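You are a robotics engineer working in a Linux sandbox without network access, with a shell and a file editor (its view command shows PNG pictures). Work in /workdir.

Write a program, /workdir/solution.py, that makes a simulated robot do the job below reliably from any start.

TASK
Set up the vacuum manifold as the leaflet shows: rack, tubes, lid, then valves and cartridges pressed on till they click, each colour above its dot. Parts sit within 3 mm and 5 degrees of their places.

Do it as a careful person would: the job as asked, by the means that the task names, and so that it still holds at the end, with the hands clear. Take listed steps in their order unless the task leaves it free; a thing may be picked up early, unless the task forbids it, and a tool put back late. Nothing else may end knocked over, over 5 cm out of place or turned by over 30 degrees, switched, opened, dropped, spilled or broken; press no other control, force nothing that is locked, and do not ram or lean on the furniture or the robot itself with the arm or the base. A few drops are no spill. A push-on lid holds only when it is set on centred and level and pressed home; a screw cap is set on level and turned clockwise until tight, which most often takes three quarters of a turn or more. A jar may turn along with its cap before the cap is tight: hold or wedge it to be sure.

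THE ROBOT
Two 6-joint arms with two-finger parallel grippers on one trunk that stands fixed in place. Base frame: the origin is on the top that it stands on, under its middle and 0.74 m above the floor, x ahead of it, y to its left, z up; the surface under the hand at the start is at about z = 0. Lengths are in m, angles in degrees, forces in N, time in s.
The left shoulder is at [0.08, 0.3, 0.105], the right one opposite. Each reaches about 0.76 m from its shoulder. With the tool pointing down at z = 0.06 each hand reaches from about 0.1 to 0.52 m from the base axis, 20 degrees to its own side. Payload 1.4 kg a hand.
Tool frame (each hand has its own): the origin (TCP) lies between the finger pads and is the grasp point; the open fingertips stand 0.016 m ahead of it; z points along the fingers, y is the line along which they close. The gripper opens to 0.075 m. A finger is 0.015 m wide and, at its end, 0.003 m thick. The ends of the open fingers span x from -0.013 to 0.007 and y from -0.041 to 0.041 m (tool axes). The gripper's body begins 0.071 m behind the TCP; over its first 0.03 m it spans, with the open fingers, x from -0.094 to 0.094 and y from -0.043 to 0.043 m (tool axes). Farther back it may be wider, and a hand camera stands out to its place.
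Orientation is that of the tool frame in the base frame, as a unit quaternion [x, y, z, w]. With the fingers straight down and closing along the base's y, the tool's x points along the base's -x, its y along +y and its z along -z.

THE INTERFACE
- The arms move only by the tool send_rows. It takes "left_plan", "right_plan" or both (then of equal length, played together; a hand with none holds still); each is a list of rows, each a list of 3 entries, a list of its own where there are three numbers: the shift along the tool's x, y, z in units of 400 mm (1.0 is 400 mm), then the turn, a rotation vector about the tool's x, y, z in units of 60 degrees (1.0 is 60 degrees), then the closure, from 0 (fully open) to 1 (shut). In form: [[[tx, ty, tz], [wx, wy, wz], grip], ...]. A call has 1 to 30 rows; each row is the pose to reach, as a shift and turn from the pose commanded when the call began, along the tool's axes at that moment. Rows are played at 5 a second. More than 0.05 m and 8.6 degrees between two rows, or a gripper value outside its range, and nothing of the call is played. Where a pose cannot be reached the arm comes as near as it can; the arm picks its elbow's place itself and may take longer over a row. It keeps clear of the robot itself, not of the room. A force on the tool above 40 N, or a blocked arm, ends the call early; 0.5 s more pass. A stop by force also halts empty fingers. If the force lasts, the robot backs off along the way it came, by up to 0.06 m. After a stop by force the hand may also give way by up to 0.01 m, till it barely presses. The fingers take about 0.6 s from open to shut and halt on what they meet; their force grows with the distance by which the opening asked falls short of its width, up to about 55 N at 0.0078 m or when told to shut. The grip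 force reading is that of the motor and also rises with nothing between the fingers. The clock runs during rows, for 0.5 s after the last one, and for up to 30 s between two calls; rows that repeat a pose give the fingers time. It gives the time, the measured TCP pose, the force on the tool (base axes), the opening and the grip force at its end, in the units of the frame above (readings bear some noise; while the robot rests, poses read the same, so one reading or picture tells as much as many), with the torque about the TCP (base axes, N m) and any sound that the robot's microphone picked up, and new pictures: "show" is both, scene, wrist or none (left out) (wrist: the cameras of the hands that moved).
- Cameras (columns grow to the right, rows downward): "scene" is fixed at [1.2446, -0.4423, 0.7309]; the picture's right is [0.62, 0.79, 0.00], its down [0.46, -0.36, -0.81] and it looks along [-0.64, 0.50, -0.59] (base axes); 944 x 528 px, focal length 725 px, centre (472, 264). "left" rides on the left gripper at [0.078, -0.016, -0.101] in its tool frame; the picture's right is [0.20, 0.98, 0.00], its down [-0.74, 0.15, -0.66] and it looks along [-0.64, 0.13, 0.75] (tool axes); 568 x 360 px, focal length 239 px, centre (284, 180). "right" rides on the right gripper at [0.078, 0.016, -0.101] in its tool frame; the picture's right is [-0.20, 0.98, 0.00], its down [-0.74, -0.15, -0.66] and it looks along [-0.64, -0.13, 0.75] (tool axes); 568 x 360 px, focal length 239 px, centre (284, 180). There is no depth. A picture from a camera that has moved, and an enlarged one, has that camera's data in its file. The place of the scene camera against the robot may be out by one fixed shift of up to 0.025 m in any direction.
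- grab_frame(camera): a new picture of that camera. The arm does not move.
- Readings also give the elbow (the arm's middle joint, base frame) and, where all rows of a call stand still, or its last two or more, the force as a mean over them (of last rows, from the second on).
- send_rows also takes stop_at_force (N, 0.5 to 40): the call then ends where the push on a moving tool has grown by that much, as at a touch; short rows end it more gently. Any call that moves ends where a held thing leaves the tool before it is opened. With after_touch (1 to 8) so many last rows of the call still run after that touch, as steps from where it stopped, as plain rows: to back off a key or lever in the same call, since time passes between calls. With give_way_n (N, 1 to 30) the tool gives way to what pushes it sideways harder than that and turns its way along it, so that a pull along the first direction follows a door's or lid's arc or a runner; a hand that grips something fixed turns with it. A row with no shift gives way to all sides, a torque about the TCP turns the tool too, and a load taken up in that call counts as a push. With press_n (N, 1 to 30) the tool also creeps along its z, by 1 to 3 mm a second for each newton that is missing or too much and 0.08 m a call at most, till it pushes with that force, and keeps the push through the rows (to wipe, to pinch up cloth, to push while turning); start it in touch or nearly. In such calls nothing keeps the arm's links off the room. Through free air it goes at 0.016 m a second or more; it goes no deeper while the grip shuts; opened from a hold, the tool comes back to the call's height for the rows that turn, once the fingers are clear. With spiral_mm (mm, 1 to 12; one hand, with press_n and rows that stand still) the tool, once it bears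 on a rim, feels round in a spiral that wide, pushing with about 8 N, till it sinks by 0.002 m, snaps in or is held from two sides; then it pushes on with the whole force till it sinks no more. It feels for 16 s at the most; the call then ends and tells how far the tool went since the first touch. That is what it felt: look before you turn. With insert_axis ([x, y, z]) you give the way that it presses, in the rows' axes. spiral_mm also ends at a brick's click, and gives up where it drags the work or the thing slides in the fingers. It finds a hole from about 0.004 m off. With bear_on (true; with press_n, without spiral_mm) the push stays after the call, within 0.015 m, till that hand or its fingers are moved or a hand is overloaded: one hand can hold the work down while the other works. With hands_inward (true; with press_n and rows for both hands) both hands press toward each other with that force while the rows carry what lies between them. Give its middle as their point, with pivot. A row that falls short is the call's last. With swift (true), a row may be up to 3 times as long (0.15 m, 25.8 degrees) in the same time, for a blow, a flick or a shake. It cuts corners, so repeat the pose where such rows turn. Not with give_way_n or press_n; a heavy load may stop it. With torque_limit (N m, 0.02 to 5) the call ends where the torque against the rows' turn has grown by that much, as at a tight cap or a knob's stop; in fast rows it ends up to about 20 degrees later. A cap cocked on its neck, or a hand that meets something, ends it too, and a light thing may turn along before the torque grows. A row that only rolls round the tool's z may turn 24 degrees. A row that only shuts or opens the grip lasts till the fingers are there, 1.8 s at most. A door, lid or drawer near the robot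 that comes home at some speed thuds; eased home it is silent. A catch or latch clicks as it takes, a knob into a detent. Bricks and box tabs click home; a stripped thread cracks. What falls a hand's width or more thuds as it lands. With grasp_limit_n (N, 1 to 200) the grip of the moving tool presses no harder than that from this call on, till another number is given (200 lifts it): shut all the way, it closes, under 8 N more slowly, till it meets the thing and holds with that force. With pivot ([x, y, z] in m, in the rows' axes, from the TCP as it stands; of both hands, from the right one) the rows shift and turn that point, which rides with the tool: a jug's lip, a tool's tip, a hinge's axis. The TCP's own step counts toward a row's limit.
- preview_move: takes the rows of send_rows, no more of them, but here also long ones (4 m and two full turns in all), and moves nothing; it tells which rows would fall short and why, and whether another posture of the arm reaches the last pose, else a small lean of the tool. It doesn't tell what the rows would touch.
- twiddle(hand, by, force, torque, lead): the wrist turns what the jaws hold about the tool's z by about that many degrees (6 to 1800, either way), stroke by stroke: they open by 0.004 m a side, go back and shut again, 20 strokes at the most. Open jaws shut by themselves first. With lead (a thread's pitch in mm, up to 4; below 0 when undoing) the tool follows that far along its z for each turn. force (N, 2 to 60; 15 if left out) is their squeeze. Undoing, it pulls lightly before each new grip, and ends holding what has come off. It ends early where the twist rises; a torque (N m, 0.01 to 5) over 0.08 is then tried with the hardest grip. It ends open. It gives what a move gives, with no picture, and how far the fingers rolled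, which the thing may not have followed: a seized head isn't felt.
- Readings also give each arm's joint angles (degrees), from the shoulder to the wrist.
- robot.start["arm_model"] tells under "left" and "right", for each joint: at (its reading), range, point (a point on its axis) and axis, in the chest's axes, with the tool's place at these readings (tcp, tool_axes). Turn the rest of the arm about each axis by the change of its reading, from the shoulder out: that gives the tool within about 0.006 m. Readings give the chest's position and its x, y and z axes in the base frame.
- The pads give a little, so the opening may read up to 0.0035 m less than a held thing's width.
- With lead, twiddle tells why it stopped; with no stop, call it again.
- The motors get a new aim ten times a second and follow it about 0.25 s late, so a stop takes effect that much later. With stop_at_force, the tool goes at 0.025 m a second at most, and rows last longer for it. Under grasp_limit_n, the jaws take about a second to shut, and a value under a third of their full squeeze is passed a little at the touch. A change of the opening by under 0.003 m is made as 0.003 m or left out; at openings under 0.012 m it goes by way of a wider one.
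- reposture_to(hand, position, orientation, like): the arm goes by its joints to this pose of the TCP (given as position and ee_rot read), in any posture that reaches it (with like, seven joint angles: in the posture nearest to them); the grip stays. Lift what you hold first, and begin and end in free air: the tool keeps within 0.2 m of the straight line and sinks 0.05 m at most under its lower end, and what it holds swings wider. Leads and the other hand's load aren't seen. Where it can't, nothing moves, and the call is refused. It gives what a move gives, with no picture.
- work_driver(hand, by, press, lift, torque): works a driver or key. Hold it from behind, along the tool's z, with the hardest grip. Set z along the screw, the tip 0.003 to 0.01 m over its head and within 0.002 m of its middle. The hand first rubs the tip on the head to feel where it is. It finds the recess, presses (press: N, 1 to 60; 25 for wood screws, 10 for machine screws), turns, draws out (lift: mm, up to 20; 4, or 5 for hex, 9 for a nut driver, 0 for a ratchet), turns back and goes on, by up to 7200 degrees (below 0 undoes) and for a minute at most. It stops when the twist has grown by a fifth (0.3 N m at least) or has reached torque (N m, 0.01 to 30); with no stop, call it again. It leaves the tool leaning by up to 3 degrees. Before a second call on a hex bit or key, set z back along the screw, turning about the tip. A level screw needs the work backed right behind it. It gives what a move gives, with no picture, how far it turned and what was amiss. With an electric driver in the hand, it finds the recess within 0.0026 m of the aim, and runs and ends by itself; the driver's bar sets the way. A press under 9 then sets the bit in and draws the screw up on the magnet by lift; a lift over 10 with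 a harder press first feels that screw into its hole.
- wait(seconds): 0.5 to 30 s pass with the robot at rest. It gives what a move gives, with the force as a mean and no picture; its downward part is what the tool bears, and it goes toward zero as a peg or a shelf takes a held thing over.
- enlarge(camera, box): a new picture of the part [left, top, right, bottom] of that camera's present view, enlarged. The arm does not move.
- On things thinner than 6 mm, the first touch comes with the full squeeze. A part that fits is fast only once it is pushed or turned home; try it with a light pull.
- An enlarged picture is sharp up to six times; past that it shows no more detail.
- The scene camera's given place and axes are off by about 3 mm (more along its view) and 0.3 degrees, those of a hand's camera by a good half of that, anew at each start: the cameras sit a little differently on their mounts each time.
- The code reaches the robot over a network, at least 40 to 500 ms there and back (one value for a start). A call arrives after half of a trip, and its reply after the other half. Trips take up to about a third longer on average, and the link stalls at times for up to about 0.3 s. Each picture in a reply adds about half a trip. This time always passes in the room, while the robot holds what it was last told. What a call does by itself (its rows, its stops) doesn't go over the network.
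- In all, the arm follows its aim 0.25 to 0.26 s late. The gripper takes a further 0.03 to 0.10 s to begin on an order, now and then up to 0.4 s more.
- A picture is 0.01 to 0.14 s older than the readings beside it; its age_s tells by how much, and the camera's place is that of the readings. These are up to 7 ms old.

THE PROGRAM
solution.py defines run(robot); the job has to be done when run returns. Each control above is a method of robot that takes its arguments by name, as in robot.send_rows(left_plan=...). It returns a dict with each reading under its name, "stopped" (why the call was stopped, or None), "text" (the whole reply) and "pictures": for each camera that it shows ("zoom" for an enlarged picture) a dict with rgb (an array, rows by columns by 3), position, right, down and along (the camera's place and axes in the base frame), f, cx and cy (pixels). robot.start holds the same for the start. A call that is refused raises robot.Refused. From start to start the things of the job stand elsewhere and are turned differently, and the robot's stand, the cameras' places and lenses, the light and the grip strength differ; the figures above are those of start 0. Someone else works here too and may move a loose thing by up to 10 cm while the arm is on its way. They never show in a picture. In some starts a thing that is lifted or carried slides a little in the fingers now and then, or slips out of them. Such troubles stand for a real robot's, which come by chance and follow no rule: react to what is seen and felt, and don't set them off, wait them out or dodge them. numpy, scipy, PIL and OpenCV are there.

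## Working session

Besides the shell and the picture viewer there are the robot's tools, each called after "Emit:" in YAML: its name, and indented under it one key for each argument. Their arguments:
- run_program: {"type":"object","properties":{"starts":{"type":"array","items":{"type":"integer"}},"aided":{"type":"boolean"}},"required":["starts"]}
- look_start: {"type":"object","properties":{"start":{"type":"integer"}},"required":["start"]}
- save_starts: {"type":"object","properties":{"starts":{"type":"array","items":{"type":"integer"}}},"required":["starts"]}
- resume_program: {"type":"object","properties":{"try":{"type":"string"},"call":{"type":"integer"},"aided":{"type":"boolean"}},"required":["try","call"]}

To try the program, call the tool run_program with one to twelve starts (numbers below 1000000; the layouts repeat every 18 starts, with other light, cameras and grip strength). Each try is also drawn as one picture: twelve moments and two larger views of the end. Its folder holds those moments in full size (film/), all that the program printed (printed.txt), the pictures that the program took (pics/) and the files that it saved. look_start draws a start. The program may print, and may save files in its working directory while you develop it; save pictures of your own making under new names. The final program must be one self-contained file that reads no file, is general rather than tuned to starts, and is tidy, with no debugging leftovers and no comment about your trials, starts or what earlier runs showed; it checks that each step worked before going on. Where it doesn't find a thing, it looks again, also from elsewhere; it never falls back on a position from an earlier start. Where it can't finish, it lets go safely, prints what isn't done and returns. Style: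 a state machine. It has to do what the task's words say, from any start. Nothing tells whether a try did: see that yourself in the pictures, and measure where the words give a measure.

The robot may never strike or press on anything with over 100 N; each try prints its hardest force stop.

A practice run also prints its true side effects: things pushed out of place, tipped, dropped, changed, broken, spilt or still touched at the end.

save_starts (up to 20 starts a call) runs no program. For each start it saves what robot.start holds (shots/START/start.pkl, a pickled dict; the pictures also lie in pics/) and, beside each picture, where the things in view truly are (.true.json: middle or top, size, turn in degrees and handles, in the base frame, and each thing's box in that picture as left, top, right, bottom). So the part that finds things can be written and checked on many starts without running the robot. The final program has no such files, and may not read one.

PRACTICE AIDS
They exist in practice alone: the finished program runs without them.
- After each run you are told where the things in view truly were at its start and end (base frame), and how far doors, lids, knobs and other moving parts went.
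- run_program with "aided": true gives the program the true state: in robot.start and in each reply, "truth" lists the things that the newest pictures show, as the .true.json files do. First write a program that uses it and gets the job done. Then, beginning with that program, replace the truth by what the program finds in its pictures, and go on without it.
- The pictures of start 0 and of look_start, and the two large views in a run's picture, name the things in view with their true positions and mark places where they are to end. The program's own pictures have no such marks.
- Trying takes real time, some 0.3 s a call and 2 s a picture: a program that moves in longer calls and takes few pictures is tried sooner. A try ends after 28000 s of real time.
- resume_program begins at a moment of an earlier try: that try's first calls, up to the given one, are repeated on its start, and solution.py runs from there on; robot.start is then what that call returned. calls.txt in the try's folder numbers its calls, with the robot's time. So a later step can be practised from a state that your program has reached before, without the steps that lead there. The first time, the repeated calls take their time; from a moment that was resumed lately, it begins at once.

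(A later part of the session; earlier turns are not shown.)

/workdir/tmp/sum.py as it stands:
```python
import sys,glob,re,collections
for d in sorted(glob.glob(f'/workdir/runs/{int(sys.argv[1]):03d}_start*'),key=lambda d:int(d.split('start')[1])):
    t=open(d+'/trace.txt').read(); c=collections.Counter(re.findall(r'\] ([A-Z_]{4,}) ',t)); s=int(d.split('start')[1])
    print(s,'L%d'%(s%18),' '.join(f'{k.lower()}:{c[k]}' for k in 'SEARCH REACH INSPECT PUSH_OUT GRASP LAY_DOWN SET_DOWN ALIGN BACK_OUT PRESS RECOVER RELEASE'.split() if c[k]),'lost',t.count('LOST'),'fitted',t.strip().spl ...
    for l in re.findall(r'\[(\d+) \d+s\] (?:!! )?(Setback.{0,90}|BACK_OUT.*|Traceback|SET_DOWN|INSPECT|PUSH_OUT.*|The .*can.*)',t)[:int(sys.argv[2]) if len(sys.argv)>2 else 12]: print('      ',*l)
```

Emit:
run_program:
  starts: [68,36,37,38,39,41,44,52]
  aided: true

```text
start 68: the program ran to its end; ended at 1139 s after 544 calls; force stops 0; side effects: none; picture: runs/018_start68/film.png
truly, at the start (base frame, m): manifold tank middle [0.632, -0.03, 0.062], turned -8.0 degrees; collection rack middle [0.55, 0.172, 0.057], turned 0.0 degrees; manifold lid middle [0.55, 0.295, 0.035], turned 0.0 degrees; red collection tube middle [0.304, 0.088, 0.058], turned 4.0 degrees; yellow collection tube middle [0.2, 0.081, 0.058], turned 4.0 degrees; green collection tube middle [0.356, 0.091, 0.058], turned 4.0 degrees; blue collection tube middle [0.252, 0.085, 0.058], turned 4.0 degrees; red flow valve middle [0.193, -0.089, 0.008], turned 51.0 degrees; red extraction cartridge middle [0.406, 0.033, 0.009], turned 4.0 degrees; yellow flow valve middle [0.365, -0.076, 0.015], turned 175.0 degrees; yellow extraction cartridge middle [0.235, -0.036, 0.028],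 turned 168.0 degrees; green flow valve middle [0.224, -0.114, 0.015], turned -51.0 degrees; green extraction cartridge middle [0.308, 0.026, 0.045], turned 4.0 degrees; blue flow valve middle [0.277, 0.21, 0.015], turned 84.0 degrees; blue extraction cartridge middle [0.118, 0.004, 0.009], turned 4.0 degrees; lid board middle [0.55, 0.24, 0.004], turned 0.0 degrees
truly, at the end (base frame, m): manifold tank middle [0.632, -0.03, 0.062], turned -8.0 degrees; collection rack middle [0.608, -0.028, 0.061], turned -9.0 degrees; manifold lid middle [0.608, -0.027, 0.125], turned -8.0 degrees; red collection tube middle [0.543, -0.018, 0.067], turned -56.0 degrees; yellow collection tube middle [0.587, -0.025, 0.067], turned -66.0 degrees; green collection tube middle [0.631, -0.032, 0.067], turned -30.0 degrees; blue collection tube middle [0.674, -0.038, 0.067], turned -26.0 degrees; red flow valve middle [0.543, -0.017, 0.157], turned 62.0 degrees; red extraction cartridge middle [0.543, -0.017, 0.201], turned -2.0 degrees; yellow flow valve middle [0.586, -0.024, 0.157], turned 176.0 degrees; yellow extraction cartridge middle [0.586, -0.024, 0.201], turned -87.0 degrees; green flow valve middle [0.63, -0.03, 0.158], turned -29.0 degrees; green extraction cartridge middle [0.63, -0.03, 0.201], turned -150.0 degrees; blue flow valve middle [0.673, -0.037, 0.158], turned 55.0 degrees; blue extraction cartridge middle [0.673, -0.037, 0.201], turned 25.0 degrees; cuvette drawer middle [0.211, 0.73, 0.013], slid to 0.0 (shut 0.0, open 0.368)
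truly, parts that move: spectrophotometer wavelength dial turns from 0 (shut) to 150 (open) degrees: -0 at the start, -0 to -0 on the way, -0 at the end; cuvette drawer slides from 0 (shut) to 368 (open) mm: 0 at the start, 0 to 0 on the way, 0 at the end
Setback: the left arm stopped in row 26 (left hand): the held thing left the tool; the commanded pose is now the measured one
The manifold is set up.

start 36: the program ran to its end; ended at 1306 s after 605 calls; force stops 0; side effects: none; picture: runs/018_start36/film.png
truly, at the start (base frame, m): manifold tank middle [0.572, 0.038, 0.062], turned 178.0 degrees; collection rack middle [0.55, 0.172, 0.057], turned 0.0 degrees; manifold lid middle [0.55, 0.295, 0.035], turned 0.0 degrees; red collection tube middle [0.315, 0.079, 0.058], turned 0.0 degrees; yellow collection tube middle [0.211, 0.079, 0.058], turned 0.0 degrees; green collection tube middle [0.367, 0.079, 0.058], turned 0.0 degrees; blue collection tube middle [0.263, 0.079, 0.058], turned 0.0 degrees; red flow valve middle [0.254, -0.07, 0.023], turned 129.0 degrees; red extraction cartridge middle [0.121, 0.032, 0.009], turned -137.0 degrees; yellow flow valve middle [0.419, -0.091, 0.015], turned -178.0 degrees; yellow extraction cartridge middle [0.263, 0.017, 0.045], turned 0.0 degrees; green flow valve middle [0.27, -0.014, 0.016], turned -1.0 degrees; green extraction cartridge middle [0.315, 0.017, 0.045], turned 0.0 degrees; blue flow valve middle [0.492, -0.055, 0.015], turned 156.0 degrees; blue extraction cartridge middle [0.259, 0.165, 0.009], turned -76.0 degrees; lid board middle [0.55, 0.24, 0.004], turned 0.0 degrees
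truly, at the end (base frame, m): manifold tank middle [0.572, 0.038, 0.062], turned 178.0 degrees; collection rack middle [0.594, 0.038, 0.061], turned -2.0 degrees; manifold lid middle [0.596, 0.037, 0.125], turned 178.0 degrees; red collection tube middle [0.659, 0.035, 0.067], turned -13.0 degrees; yellow collection tube middle [0.617, 0.037, 0.067], turned 0.0 degrees; green collection tube middle [0.572, 0.039, 0.067], turned 30.0 degrees; blue collection tube middle [0.528, 0.041, 0.067], turned 55.0 degrees; red flow valve middle [0.662, 0.035, 0.158], turned 128.0 degrees; red extraction cartridge middle [0.662, 0.035, 0.201], turned 135.0 degrees; yellow flow valve middle [0.618, 0.037, 0.158], turned 164.0 degrees; yellow extraction cartridge middle [0.618, 0.038, 0.201], turned -7.0 degrees; green flow valve middle [0.574, 0.038, 0.157], turned -149.0 degrees; green extraction cartridge middle [0.574, 0.038, 0.201], turned -149.0 degrees; blue flow valve middle [0.53, 0.039, 0.157], turned 156.0 degrees; blue extraction cartridge middle [0.53, 0.039, 0.201], turned 58.0 degrees; spectrophotometer wavelength dial middle [0.226, 0.745, 0.215], turned to -0.0 degrees (shut 0.0, open 150.0)
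truly, parts that move: spectrophotometer wavelength dial turns from 0 (shut) to 150 (open) degrees: -0 at the start, -0 to -0 on the way, -0 at the end
The manifold is set up.

start 37: the program ran to its end; ended at 1680 s after 759 calls; force stops 0; side effects: none; picture: runs/018_start37/film.png
truly, at the start (base frame, m): manifold tank middle [0.59, 0.001, 0.062], turned -6.0 degrees; collection rack middle [0.515, 0.132, 0.057], turned 178.0 degrees; manifold lid middle [0.548, 0.361, 0.031], turned -1.0 degrees; red collection tube middle [0.316, 0.082, 0.058], turned 0.0 degrees; yellow collection tube middle [0.212, 0.082, 0.058], turned 0.0 degrees; green collection tube middle [0.368, 0.082, 0.058], turned 0.0 degrees; blue collection tube middle [0.264, 0.082, 0.058], turned 0.0 degrees; red flow valve middle [0.264, -0.042, 0.027], turned 0.0 degrees; red extraction cartridge middle [0.347, -0.117, 0.009], turned -55.0 degrees; yellow flow valve middle [0.396, -0.119, 0.008], turned 136.0 degrees; yellow extraction cartridge middle [0.264, 0.02, 0.045], turned 0.0 degrees; green flow valve middle [0.243, -0.098, 0.015], turned -78.0 degrees; green extraction cartridge middle [0.316, 0.02, 0.045], turned 0.0 degrees; blue flow valve middle [0.151, 0.143, 0.015], turned -114.0 degrees; blue extraction cartridge middle [0.257, 0.223, 0.009], turned -68.0 degrees; lid board middle [0.55, 0.24, 0.004], turned 0.0 degrees
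truly, at the end (base frame, m): manifold tank middle [0.59, 0.001, 0.062], turned -6.0 degrees; collection rack middle [0.568, 0.002, 0.061], turned 174.0 degrees; manifold lid middle [0.567, 0.004, 0.125], turned -6.0 degrees; red collection tube middle [0.501, 0.01, 0.067], turned 3.0 degrees; yellow collection tube middle [0.546, 0.005, 0.067], turned 37.0 degrees; green collection tube middle [0.59, -0.001, 0.067], turned 6.0 degrees; blue collection tube middle [0.633, -0.005, 0.067], turned -42.0 degrees; red flow valve middle [0.501, 0.011, 0.158], turned -13.0 degrees; red extraction cartridge middle [0.501, 0.011, 0.201], turned 25.0 degrees; yellow flow valve middle [0.545, 0.006, 0.157], turned -76.0 degrees; yellow extraction cartridge middle [0.545, 0.006, 0.201], turned -29.0 degrees; green flow valve middle [0.588, 0.002, 0.157], turned -48.0 degrees; green extraction cartridge middle [0.588, 0.002, 0.201], turned 162.0 degrees; blue flow valve middle [0.632, -0.003, 0.158], turned -150.0 degrees; blue extraction cartridge middle [0.632, -0.003, 0.201], turned 58.0 degrees; spectrophotometer wavelength dial middle [0.226, 0.745, 0.215], turned to -0.0 degrees (shut 0.0, open 150.0)
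truly, parts that move: spectrophotometer wavelength dial turns from 0 (shut) to 150 (open) degrees: -0 at the start, -0 to -0 on the way, -0 at the end
Setback: the fingers missed the blue tube
Setback: the fingers don't get to the yellow valve
The manifold is set up.

start 38: the program ran to its end; ended at 1383 s after 630 calls; force stops 0; side effects: none; picture: runs/018_start38/film.png
truly, at the start (base frame, m): manifold tank middle [0.662, -0.051, 0.062], turned 3.0 degrees; collection rack middle [0.6, 0.143, 0.057], turned 109.0 degrees; manifold lid middle [0.525, 0.338, 0.031], turned 172.0 degrees; red collection tube middle [0.316, 0.082, 0.058], turned 0.0 degrees; yellow collection tube middle [0.212, 0.082, 0.058], turned 0.0 degrees; green collection tube middle [0.368, 0.082, 0.058], turned 0.0 degrees; blue collection tube middle [0.264, 0.082, 0.058], turned 0.0 degrees; red flow valve middle [0.28, -0.01, 0.016], turned 4.0 degrees; red extraction cartridge middle [0.123, 0.056, 0.009], turned 36.0 degrees; yellow flow valve middle [0.346, -0.101, 0.008], turned 4.0 degrees; yellow extraction cartridge middle [0.264, 0.02, 0.045], turned 0.0 degrees; green flow valve middle [0.237, -0.089, 0.015], turned 2.0 degrees; green extraction cartridge middle [0.316, 0.02, 0.045], turned 0.0 degrees; blue flow valve middle [0.334, 0.262, 0.015], turned 144.0 degrees; blue extraction cartridge middle [0.152, 0.102, 0.009], turned 6.0 degrees; lid board middle [0.554, 0.222, 0.004], turned -3.0 degrees
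truly, at the end (base frame, m): manifold tank middle [0.662, -0.051, 0.062], turned 3.0 degrees; collection rack middle [0.64, -0.051, 0.061], turned -177.0 degrees; manifold lid middle [0.64, -0.052, 0.125], turned 4.0 degrees; red collection tube middle [0.574, -0.056, 0.067], turned -31.0 degrees; red flow valve middle [0.574, -0.056, 0.157], turned -154.0 degrees; red extraction cartridge middle [0.574, -0.056, 0.201], turned 49.0 degrees; yellow flow valve middle [0.618, -0.054, 0.157], turned 85.0 degrees; yellow extraction cartridge middle [0.618, -0.054, 0.201], turned 33.0 degrees; green flow valve middle [0.662, -0.051, 0.158], turned 6.0 degrees; green extraction cartridge middle [0.662, -0.051, 0.201], turned -158.0 degrees; blue flow valve middle [0.706, -0.048, 0.158], turned 138.0 degrees; blue extraction cartridge middle [0.706, -0.048, 0.201], turned 41.0 degrees
truly, parts that move: spectrophotometer wavelength dial turns from 0 (shut) to 150 (open) degrees: -0 at the start, -0 to -0 on the way, -0 at the end
The manifold is set up.

start 39: the program ran to its end; ended at 1554 s after 608 calls; force stops 0; side effects: none; picture: runs/018_start39/film.png
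truly, at the start (base frame, m): manifold tank middle [0.637, 0.049, 0.062], turned -2.0 degrees; collection rack middle [0.55, 0.172, 0.057], turned 0.0 degrees; manifold lid middle [0.44, 0.329, 0.031], turned 153.0 degrees; red collection tube middle [0.316, 0.082, 0.058], turned 0.0 degrees; yellow collection tube middle [0.212, 0.082, 0.058], turned 0.0 degrees; green collection tube middle [0.368, 0.082, 0.058], turned 0.0 degrees; blue collection tube middle [0.264, 0.082, 0.058], turned 0.0 degrees; red flow valve middle [0.295, -0.088, 0.015], turned 177.0 degrees; red extraction cartridge middle [0.131, 0.139, 0.009], turned -21.0 degrees; yellow flow valve middle [0.346, -0.01, 0.016], turned 174.0 degrees; yellow extraction cartridge middle [0.264, 0.02, 0.045], turned 0.0 degrees; green flow valve middle [0.212, -0.042, 0.027], turned 0.0 degrees; green extraction cartridge middle [0.316, 0.02, 0.045], turned 0.0 degrees; blue flow valve middle [0.153, 0.081, 0.008], turned -89.0 degrees; blue extraction cartridge middle [0.231, -0.124, 0.009], turned -2.0 degrees; lid board middle [0.55, 0.24, 0.004], turned 0.0 degrees
truly, at the end (base frame, m): manifold tank middle [0.637, 0.049, 0.062], turned -2.0 degrees; collection rack middle [0.616, 0.049, 0.061], turned -2.0 degrees; manifold lid middle [0.614, 0.05, 0.125], turned -2.0 degrees; red collection tube middle [0.549, 0.051, 0.067], turned 19.0 degrees; yellow collection tube middle [0.594, 0.05, 0.067], turned 60.0 degrees; green collection tube middle [0.638, 0.048, 0.067], turned 18.0 degrees; blue collection tube middle [0.682, 0.047, 0.067], turned 39.0 degrees; red flow valve middle [0.548, 0.053, 0.157], turned 168.0 degrees; red extraction cartridge middle [0.548, 0.052, 0.201], turned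 58.0 degrees; yellow flow valve middle [0.592, 0.051, 0.157], turned -89.0 degrees; yellow extraction cartridge middle [0.592, 0.051, 0.201], turned -19.0 degrees; green flow valve middle [0.636, 0.05, 0.158], turned 40.0 degrees; green extraction cartridge middle [0.636, 0.05, 0.201], turned -133.0 degrees; blue flow valve middle [0.68, 0.048, 0.158], turned 64.0 degrees; blue extraction cartridge middle [0.679, 0.048, 0.201], turned 34.0 degrees; spectrophotometer wavelength dial middle [0.226, 0.745, 0.215], turned to -0.0 degrees (shut 0.0, open 150.0)
truly, parts that move: spectrophotometer wavelength dial turns from 0 (shut) to 150 (open) degrees: -0 at the start, -0 to -0 on the way, -0 at the end
Setback: the left arm stopped in row 8 (left hand): the held thing left the tool; the commanded pose is now the measured one
The manifold is set up.

start 41: the program ran to its end; ended at 1204 s after 568 calls; force stops 0; side effects: none; picture: runs/018_start41/film.png
truly, at the start (base frame, m): manifold tank middle [0.62, -0.028, 0.062], turned 35.0 degrees; collection rack middle [0.55, 0.172, 0.057], turned 0.0 degrees; manifold lid middle [0.535, 0.338, 0.035], turned 16.0 degrees; red collection tube middle [0.305, 0.093, 0.058], turned 0.0 degrees; yellow collection tube middle [0.201, 0.093, 0.058], turned 0.0 degrees; green collection tube middle [0.357, 0.093, 0.058], turned 0.0 degrees; blue collection tube middle [0.253, 0.093, 0.058], turned 0.0 degrees; red flow valve middle [0.264, -0.111, 0.008], turned -21.0 degrees; red extraction cartridge middle [0.141, -0.037, 0.009], turned -140.0 degrees; yellow flow valve middle [0.421, -0.054, 0.015], turned 67.0 degrees; yellow extraction cartridge middle [0.253, 0.031, 0.045], turned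 0.0 degrees; green flow valve middle [0.207, -0.113, 0.015], turned 161.0 degrees; green extraction cartridge middle [0.305, 0.031, 0.045], turned 0.0 degrees; blue extraction cartridge middle [0.405, 0.176, 0.009], turned 150.0 degrees; lid board middle [0.55, 0.24, 0.004], turned 0.0 degrees; cartridge board middle [0.279, 0.031, 0.023], turned 0.0 degrees
truly, at the end (base frame, m): manifold tank middle [0.621, -0.028, 0.062], turned 35.0 degrees; collection rack middle [0.602, -0.041, 0.061], turned 35.0 degrees; manifold lid middle [0.603, -0.041, 0.125], turned 35.0 degrees; red collection tube middle [0.548, -0.078, 0.067], turned -27.0 degrees; yellow collection tube middle [0.584, -0.053, 0.067], turned -40.0 degrees; green collection tube middle [0.62, -0.028, 0.067], turned -22.0 degrees; blue collection tube middle [0.655, -0.003, 0.067], turned -50.0 degrees; red flow valve middle [0.549, -0.079, 0.157], turned -81.0 degrees; red extraction cartridge middle [0.549, -0.079, 0.201], turned 113.0 degrees; yellow flow valve middle [0.585, -0.054, 0.157], turned 47.0 degrees; yellow extraction cartridge middle [0.585, -0.054, 0.201], turned -19.0 degrees; green flow valve middle [0.621, -0.029, 0.158], turned -179.0 degrees; green extraction cartridge middle [0.621, -0.029, 0.201], turned -143.0 degrees; blue flow valve middle [0.657, -0.003, 0.158], turned -2.0 degrees; blue extraction cartridge middle [0.657, -0.003, 0.201], turned -111.0 degrees; spectrophotometer wavelength dial middle [0.226, 0.745, 0.215], turned to -0.0 degrees (shut 0.0, open 150.0)
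truly, parts that move: spectrophotometer wavelength dial turns from 0 (shut) to 150 (open) degrees: -0 at the start, -0 to -0 on the way, -0 at the end
The manifold is set up.

start 44: the program ran to its end; ended at 1440 s after 631 calls; force stops 0; side effects: none; picture: runs/018_start44/film.png
truly, at the start (base frame, m): manifold tank middle [0.613, -0.028, 0.062], turned 110.0 degrees; collection rack middle [0.55, 0.172, 0.057], turned 0.0 degrees; manifold lid middle [0.531, 0.315, 0.035], turned 167.0 degrees; red collection tube middle [0.316, 0.082, 0.058], turned 0.0 degrees; yellow collection tube middle [0.212, 0.082, 0.058], turned 0.0 degrees; green collection tube middle [0.368, 0.082, 0.058], turned 0.0 degrees; blue collection tube middle [0.264, 0.082, 0.058], turned 0.0 degrees; red flow valve middle [0.264, -0.042, 0.027], turned 0.0 degrees; red extraction cartridge middle [0.197, 0.154, 0.009], turned -154.0 degrees; yellow flow valve middle [0.385, -0.097, 0.015], turned 118.0 degrees; yellow extraction cartridge middle [0.264, 0.02, 0.045], turned 0.0 degrees; green flow valve middle [0.308, -0.066, 0.023], turned 43.0 degrees; green extraction cartridge middle [0.316, 0.02, 0.045], turned 0.0 degrees; blue flow valve middle [0.395, 0.226, 0.015], turned 25.0 degrees; blue extraction cartridge middle [0.346, 0.271, 0.009], turned -139.0 degrees; lid board middle [0.55, 0.24, 0.004], turned 0.0 degrees
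truly, at the end (base frame, m): manifold tank middle [0.613, -0.028, 0.062], turned 110.0 degrees; collection rack middle [0.622, -0.051, 0.061], turned -70.0 degrees; manifold lid middle [0.622, -0.051, 0.125], turned 110.0 degrees; red collection tube middle [0.644, -0.112, 0.067], turned -53.0 degrees; yellow collection tube middle [0.629, -0.072, 0.067], turned -52.0 degrees; green collection tube middle [0.613, -0.03, 0.067], turned -38.0 degrees; blue collection tube middle [0.6, 0.011, 0.067], turned -30.0 degrees; red flow valve middle [0.645, -0.113, 0.158], turned -11.0 degrees; red extraction cartridge middle [0.645, -0.113, 0.201], turned 129.0 degrees; yellow flow valve middle [0.629, -0.071, 0.158], turned 115.0 degrees; yellow extraction cartridge middle [0.629, -0.071, 0.201], turned -19.0 degrees; green flow valve middle [0.614, -0.03, 0.158], turned -5.0 degrees; green extraction cartridge middle [0.614, -0.03, 0.201], turned -171.0 degrees; blue flow valve middle [0.599, 0.011, 0.157], turned 14.0 degrees; blue extraction cartridge middle [0.599, 0.011, 0.201], turned 38.0 degrees
truly, parts that move: spectrophotometer wavelength dial turns from 0 (shut) to 150 (open) degrees: -0 at the start, -0 to -0 on the way, -0 at the end
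Setback: the left arm stopped in row 10 (left hand): the held thing left the tool; the commanded pose is now the measured one
Setback: the left arm stopped in row 6 (left hand): the held thing left the tool; the commanded pose is now the measured one
The manifold is set up.

start 52: the program ran to its end; ended at 1249 s after 589 calls; force stops 0; side effects: none; picture: runs/018_start52/film.png
truly, at the start (base frame, m): manifold tank middle [0.59, 0.007, 0.062], turned -6.0 degrees; collection rack middle [0.573, 0.135, 0.057], turned 176.0 degrees; manifold lid middle [0.5, 0.326, 0.031], turned 149.0 degrees; red collection tube middle [0.316, 0.082, 0.058], turned 0.0 degrees; yellow collection tube middle [0.212, 0.082, 0.058], turned 0.0 degrees; green collection tube middle [0.368, 0.082, 0.058], turned 0.0 degrees; blue collection tube middle [0.264, 0.082, 0.058], turned 0.0 degrees; red flow valve middle [0.293, -0.099, 0.015], turned 1.0 degrees; red extraction cartridge middle [0.439, -0.108, 0.009], turned 94.0 degrees; yellow flow valve middle [0.337, -0.093, 0.015], turned 135.0 degrees; yellow extraction cartridge middle [0.264, 0.02, 0.045], turned 0.0 degrees; green flow valve middle [0.199, -0.118, 0.008], turned 176.0 degrees; green extraction cartridge middle [0.316, 0.02, 0.045], turned 0.0 degrees; blue flow valve middle [0.416, 0.043, 0.015], turned -17.0 degrees; blue extraction cartridge middle [0.123, 0.066, 0.009], turned -35.0 degrees; lid board middle [0.55, 0.24, 0.004], turned 0.0 degrees
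truly, at the end (base frame, m): manifold tank middle [0.59, 0.007, 0.062], turned -6.0 degrees; collection rack middle [0.567, 0.01, 0.061], turned 174.0 degrees; manifold lid middle [0.568, 0.011, 0.125], turned -6.0 degrees; red collection tube middle [0.501, 0.017, 0.067], turned 25.0 degrees; yellow collection tube middle [0.546, 0.013, 0.067], turned 41.0 degrees; green collection tube middle [0.589, 0.008, 0.067], turned 19.0 degrees; blue collection tube middle [0.632, 0.003, 0.067], turned -20.0 degrees; red flow valve middle [0.502, 0.017, 0.157], turned -10.0 degrees; red extraction cartridge middle [0.502, 0.017, 0.201], turned 121.0 degrees; yellow flow valve middle [0.546, 0.013, 0.157], turned 133.0 degrees; yellow extraction cartridge middle [0.546, 0.013, 0.201], turned -152.0 degrees; green flow valve middle [0.59, 0.008, 0.158], turned 144.0 degrees; green extraction cartridge middle [0.59, 0.008, 0.201], turned -136.0 degrees; blue flow valve middle [0.633, 0.004, 0.158], turned 86.0 degrees; blue extraction cartridge middle [0.633, 0.004, 0.201], turned -67.0 degrees; spectrophotometer wavelength dial middle [0.226, 0.745, 0.215], turned to -0.0 degrees (shut 0.0, open 150.0)
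truly, parts that move: spectrophotometer wavelength dial turns from 0 (shut) to 150 (open) degrees: -0 at the start, -0 to -0 on the way, -0 at the end
The manifold is set up.
```

```bash
cd /workdir/tmp; python3 sum.py 18 8 | cut -c1-200
```

```text
36 L0 search:1 reach:20 grasp:19 lay_down:5 align:14 press:8 release:14 lost 0 fitted 14 [605 1306s  real 2662 cpu 207
37 L1 search:14 reach:31 inspect:3 grasp:20 lay_down:4 align:14 press:8 recover:2 release:14 lost 18 fitted 14 [759 1680s  real 3138 cpu 355
       106 Setback: the fingers missed the blue tube
       171 INSPECT
       184 INSPECT
       490 Setback: the fingers don't get to the yellow valve
       490 INSPECT
38 L2 search:1 reach:20 grasp:20 lay_down:6 align:14 press:8 release:14 lost 0 fitted 14 [630 1383s  real 2827 cpu 196
39 L3 search:2 reach:20 grasp:19 lay_down:4 align:14 press:8 recover:1 release:14 lost 0 fitted 14 [608 1554s  real 2939 cpu 197
       237 Setback: the left arm stopped in row 8 (left hand): the held thing left the tool; the commanded p
41 L5 search:2 reach:18 grasp:18 lay_down:4 align:14 press:8 release:14 lost 1 fitted 14 [568 1204s  real 2508 cpu 185
44 L8 search:4 reach:21 grasp:20 lay_down:4 align:14 press:8 recover:2 release:14 lost 2 fitted 14 [631 1440s  real 2755 cpu 227
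       53 Setback: the left arm stopped in row 10 (left hand): the held thing left the tool; the commanded 
       67 Setback: the left arm stopped in row 6 (left hand): the held thing left the tool; the commanded p
52 L16 search:3 reach:18 grasp:18 lay_down:4 align:14 press:8 release:14 lost 2 fitted 14 [589 1249s  real 2570 cpu 206
68 L14 search:2 reach:17 grasp:16 lay_down:1 align:15 back_out:1 press:8 recover:1 release:14 lost 0 fitted 14 [544 1139s  real 2303 cpu 184
       224 BACK_OUT  off [-5.5  1.1 23.2 -0.4  2.2  1. ] 
       260 Setback: the left arm stopped in row 26 (left hand): the held thing left the tool; the commanded 
```

```bash
cd /workdir; ls; cat build.py; wc -l src/*.py; cat solution.py; cat dev/wrap.py
```

```text
build.py
dev
pics
runs
shots
solution.py
src
start0
tmp
import glob,sys
src=''.join(open(f).read() for f in sorted(glob.glob('/workdir/src/*.py')))
open('/workdir/dev/sol.py','w').write(src)
   202 src/10_geometry.py
   245 src/20_shapes.py
   308 src/30_vision.py
   305 src/40_world.py
   421 src/50_find.py
   391 src/60_plan.py
   176 src/70_arms.py
    80 src/75_eyes.py
   409 src/80_task.py
  2537 total
import sys; sys.path.insert(0,'/workdir/dev')
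import wrap
def run(robot): wrap.main(robot,limit=4200,setbacks=7)
import os; os.environ['OPENBLAS_NUM_THREADS']='1'
import pickle,time,traceback,sys
from rec import Rec
import sol
from sol import *
cv2.setNumThreads(1)
np.set_printoptions(precision=1,suppress=True,linewidth=200)
class Pk(pickle.Pickler):
    def persistent_id(s,o): return 'robot' if isinstance(o,Rec) else None
    def reducer_override(s,o):
        if isinstance(o,Aspects): return Aspects,([],o.centre,o.reach)
        return NotImplemented
class Un(pickle.Unpickler):
    robot=None
    def persistent_load(s,k): return s.robot
def dump(o,f):
    with open(f,'wb') as g: Pk(g).dump(o)
def load(f,robot=None,fresh=True):
    u=Un(open(f,'rb')); u.robot=robot; o=u.load()
    w=o[0].world if isinstance(o[0],Job) else o[0]
    if fresh:
        for t in w.everything:
            t.solids=SHAPES[t.kind](t.colour); t.aspects=Aspects([(t,np.eye(4),t.solids)],t.centre,t.reach); t.corners=t.skin[ConvexHull(t.skin).vertices]
        if w.rack.fitted: w.tank.regroup()
    return o
def show(t):
    P=t.pose(); p=t.parent; return '%s@%s %s l%.1f y%.1f'%(t.name,getattr(p,'name','hand' if t.world.in_hand(t) else 'bench'),t.middle()*1000,lean_of(P)/DEG,(np.arctan2(P[1,2],P[0,2]) if t.colour else yaw_of(P))/DEG)
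def tw(M): return twist_of(M)/spread(1,1)
class Stop(BaseException): pass
def main(robot,resume=None,stop=None,limit=3600,setbacks=6,setup=None):
    r=Rec(robot); os.makedirs('snap',exist_ok=True); t0=time.time(); n0=0
    sol.print=lambda *a:(r.say('!!',*a),print(*a))
    if resume: job,name=load(f'/workdir/runs/{resume[0]}/snap/s{resume[1]}.pkl',r)
    else: job=Job(r); name='survey'
    if resume and len(resume)>2: name=resume[2]
    if setup: setup(job)
    w=job.world
    ov=Eyes.view
    def view(s,c,p):
        v=ov(s,c,p); v.src=(c,{k:(cv2.imencode('.png',np.asarray(x),[cv2.IMWRITE_PNG_COMPRESSION,1])[1] if k=='rgb' else x) for k,x in p.items()},PAINT_RGB[1]/np.median(s.bench_colours[c] or [PAINT_RGB[1]],0)); return v
    Eyes.view=view
    ob=sol.observe
    def observe(w,views,sought=(),*a):
        dump((w,[v.src for v in views],list(sought),*a),f'snap/o{r.n}.pkl'); t=time.process_time()
        before={t:(t.known,t.middle(),t.local) for t in w.everything}; hands={h:w.hands[h].pose() for h in SIDES}
        out=ob(w,views,sought,*a); s=''
        for th,(k,m,l) in before.items():
            if k and not th.known: s+=' LOST '+th.name+';'
            elif th.known and w.in_hand(th): s+=' inhand %s;'%tw(th.local@inverse(l))
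            elif th.known and (not k or norm(th.middle()-m)>0.003) and r.n>14: s+=' '+show(th)+';'
        h=job.arm.hand if job.arm else 'left'
        r.say('  look %.1fs'%(time.process_time()-t),h,'hand',(w.hands[h].pose()-hands[h])[:3,3]*1000,s); return out
    sol.observe=observe
    os_=Arm.settle
    def settle(s,*a,**k):
        n=r.n; m=os_(s,*a,**k); r.say('  settle %.1f in %d'%(m,r.n-n)); return m
    Arm.settle=settle
    op=Arm.press
    def press(s,F,*a):
        op(s,F,*a); r.say('  press',F,'height %.1f'%(job.height_over_seat()*1000))
    Arm.press=press
    def wrapstate(nm,f):
        def g(self):
            if not os.path.exists(f'snap/s{r.n}.pkl'): dump((job,nm),f'snap/s{r.n}.pkl')
            th=job.thing; s=''
            if th and nm in('insert','set_on','press','release','back_out'): s='off %s'%tw(inverse(job.seat_pose())@th.pose())
            if th and nm=='grasp':
                G=inverse(job.stance.pose)@job.stance.tool; s='%s %s slant %.0f at %s open %.0f cost %.1f q %s'%(show(th),job.arm.hand,np.arctan2(-G[2,0],-G[2,2])/DEG,G[:3,3]*1000,job.stance.opening*1000,job.stance.cost,(w.joints_for(job.arm.hand,job.stance.tool)/DEG).round())
            if nm=='push_out': s='%s %s stroke %s cost %.1f'%(show(th),job.arm.hand,job.stance.stroke*1000,job.stance.cost)
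            if nm=='carry': s='w %.1f'%(job.arm.opening()*1000)
            r.say(nm.upper(),th.name if th and nm=='reach' else '',s,'(real %.0f cpu %.0f)'%(time.time()-t0,time.process_time()) if nm=='choose' else '')
            if (stop and stop(job,nm)) or time.time()-t0>limit or (nm=='recover' and job.count('dev',t0)>setbacks) or os.path.exists('/workdir/STOP'): raise Stop()
            return f(self)
        return g
    names=list(vars(Job)); 
    for nm in names[names.index('survey'):names.index('leave')+1]: setattr(Job,nm,wrapstate(nm,getattr(Job,nm)))
    try: job.run(getattr(job,name))
    except Stop: r.say('stopped by dev')
    except Exception: r.say(traceback.format_exc()); print('CRASH')
    r.say('END',[t.name for t in w.everything if t.fitted],'real %.0f cpu %.0f'%(time.time()-t0,time.process_time()))
    dump((job,'end'),'snap/end.pkl')
```

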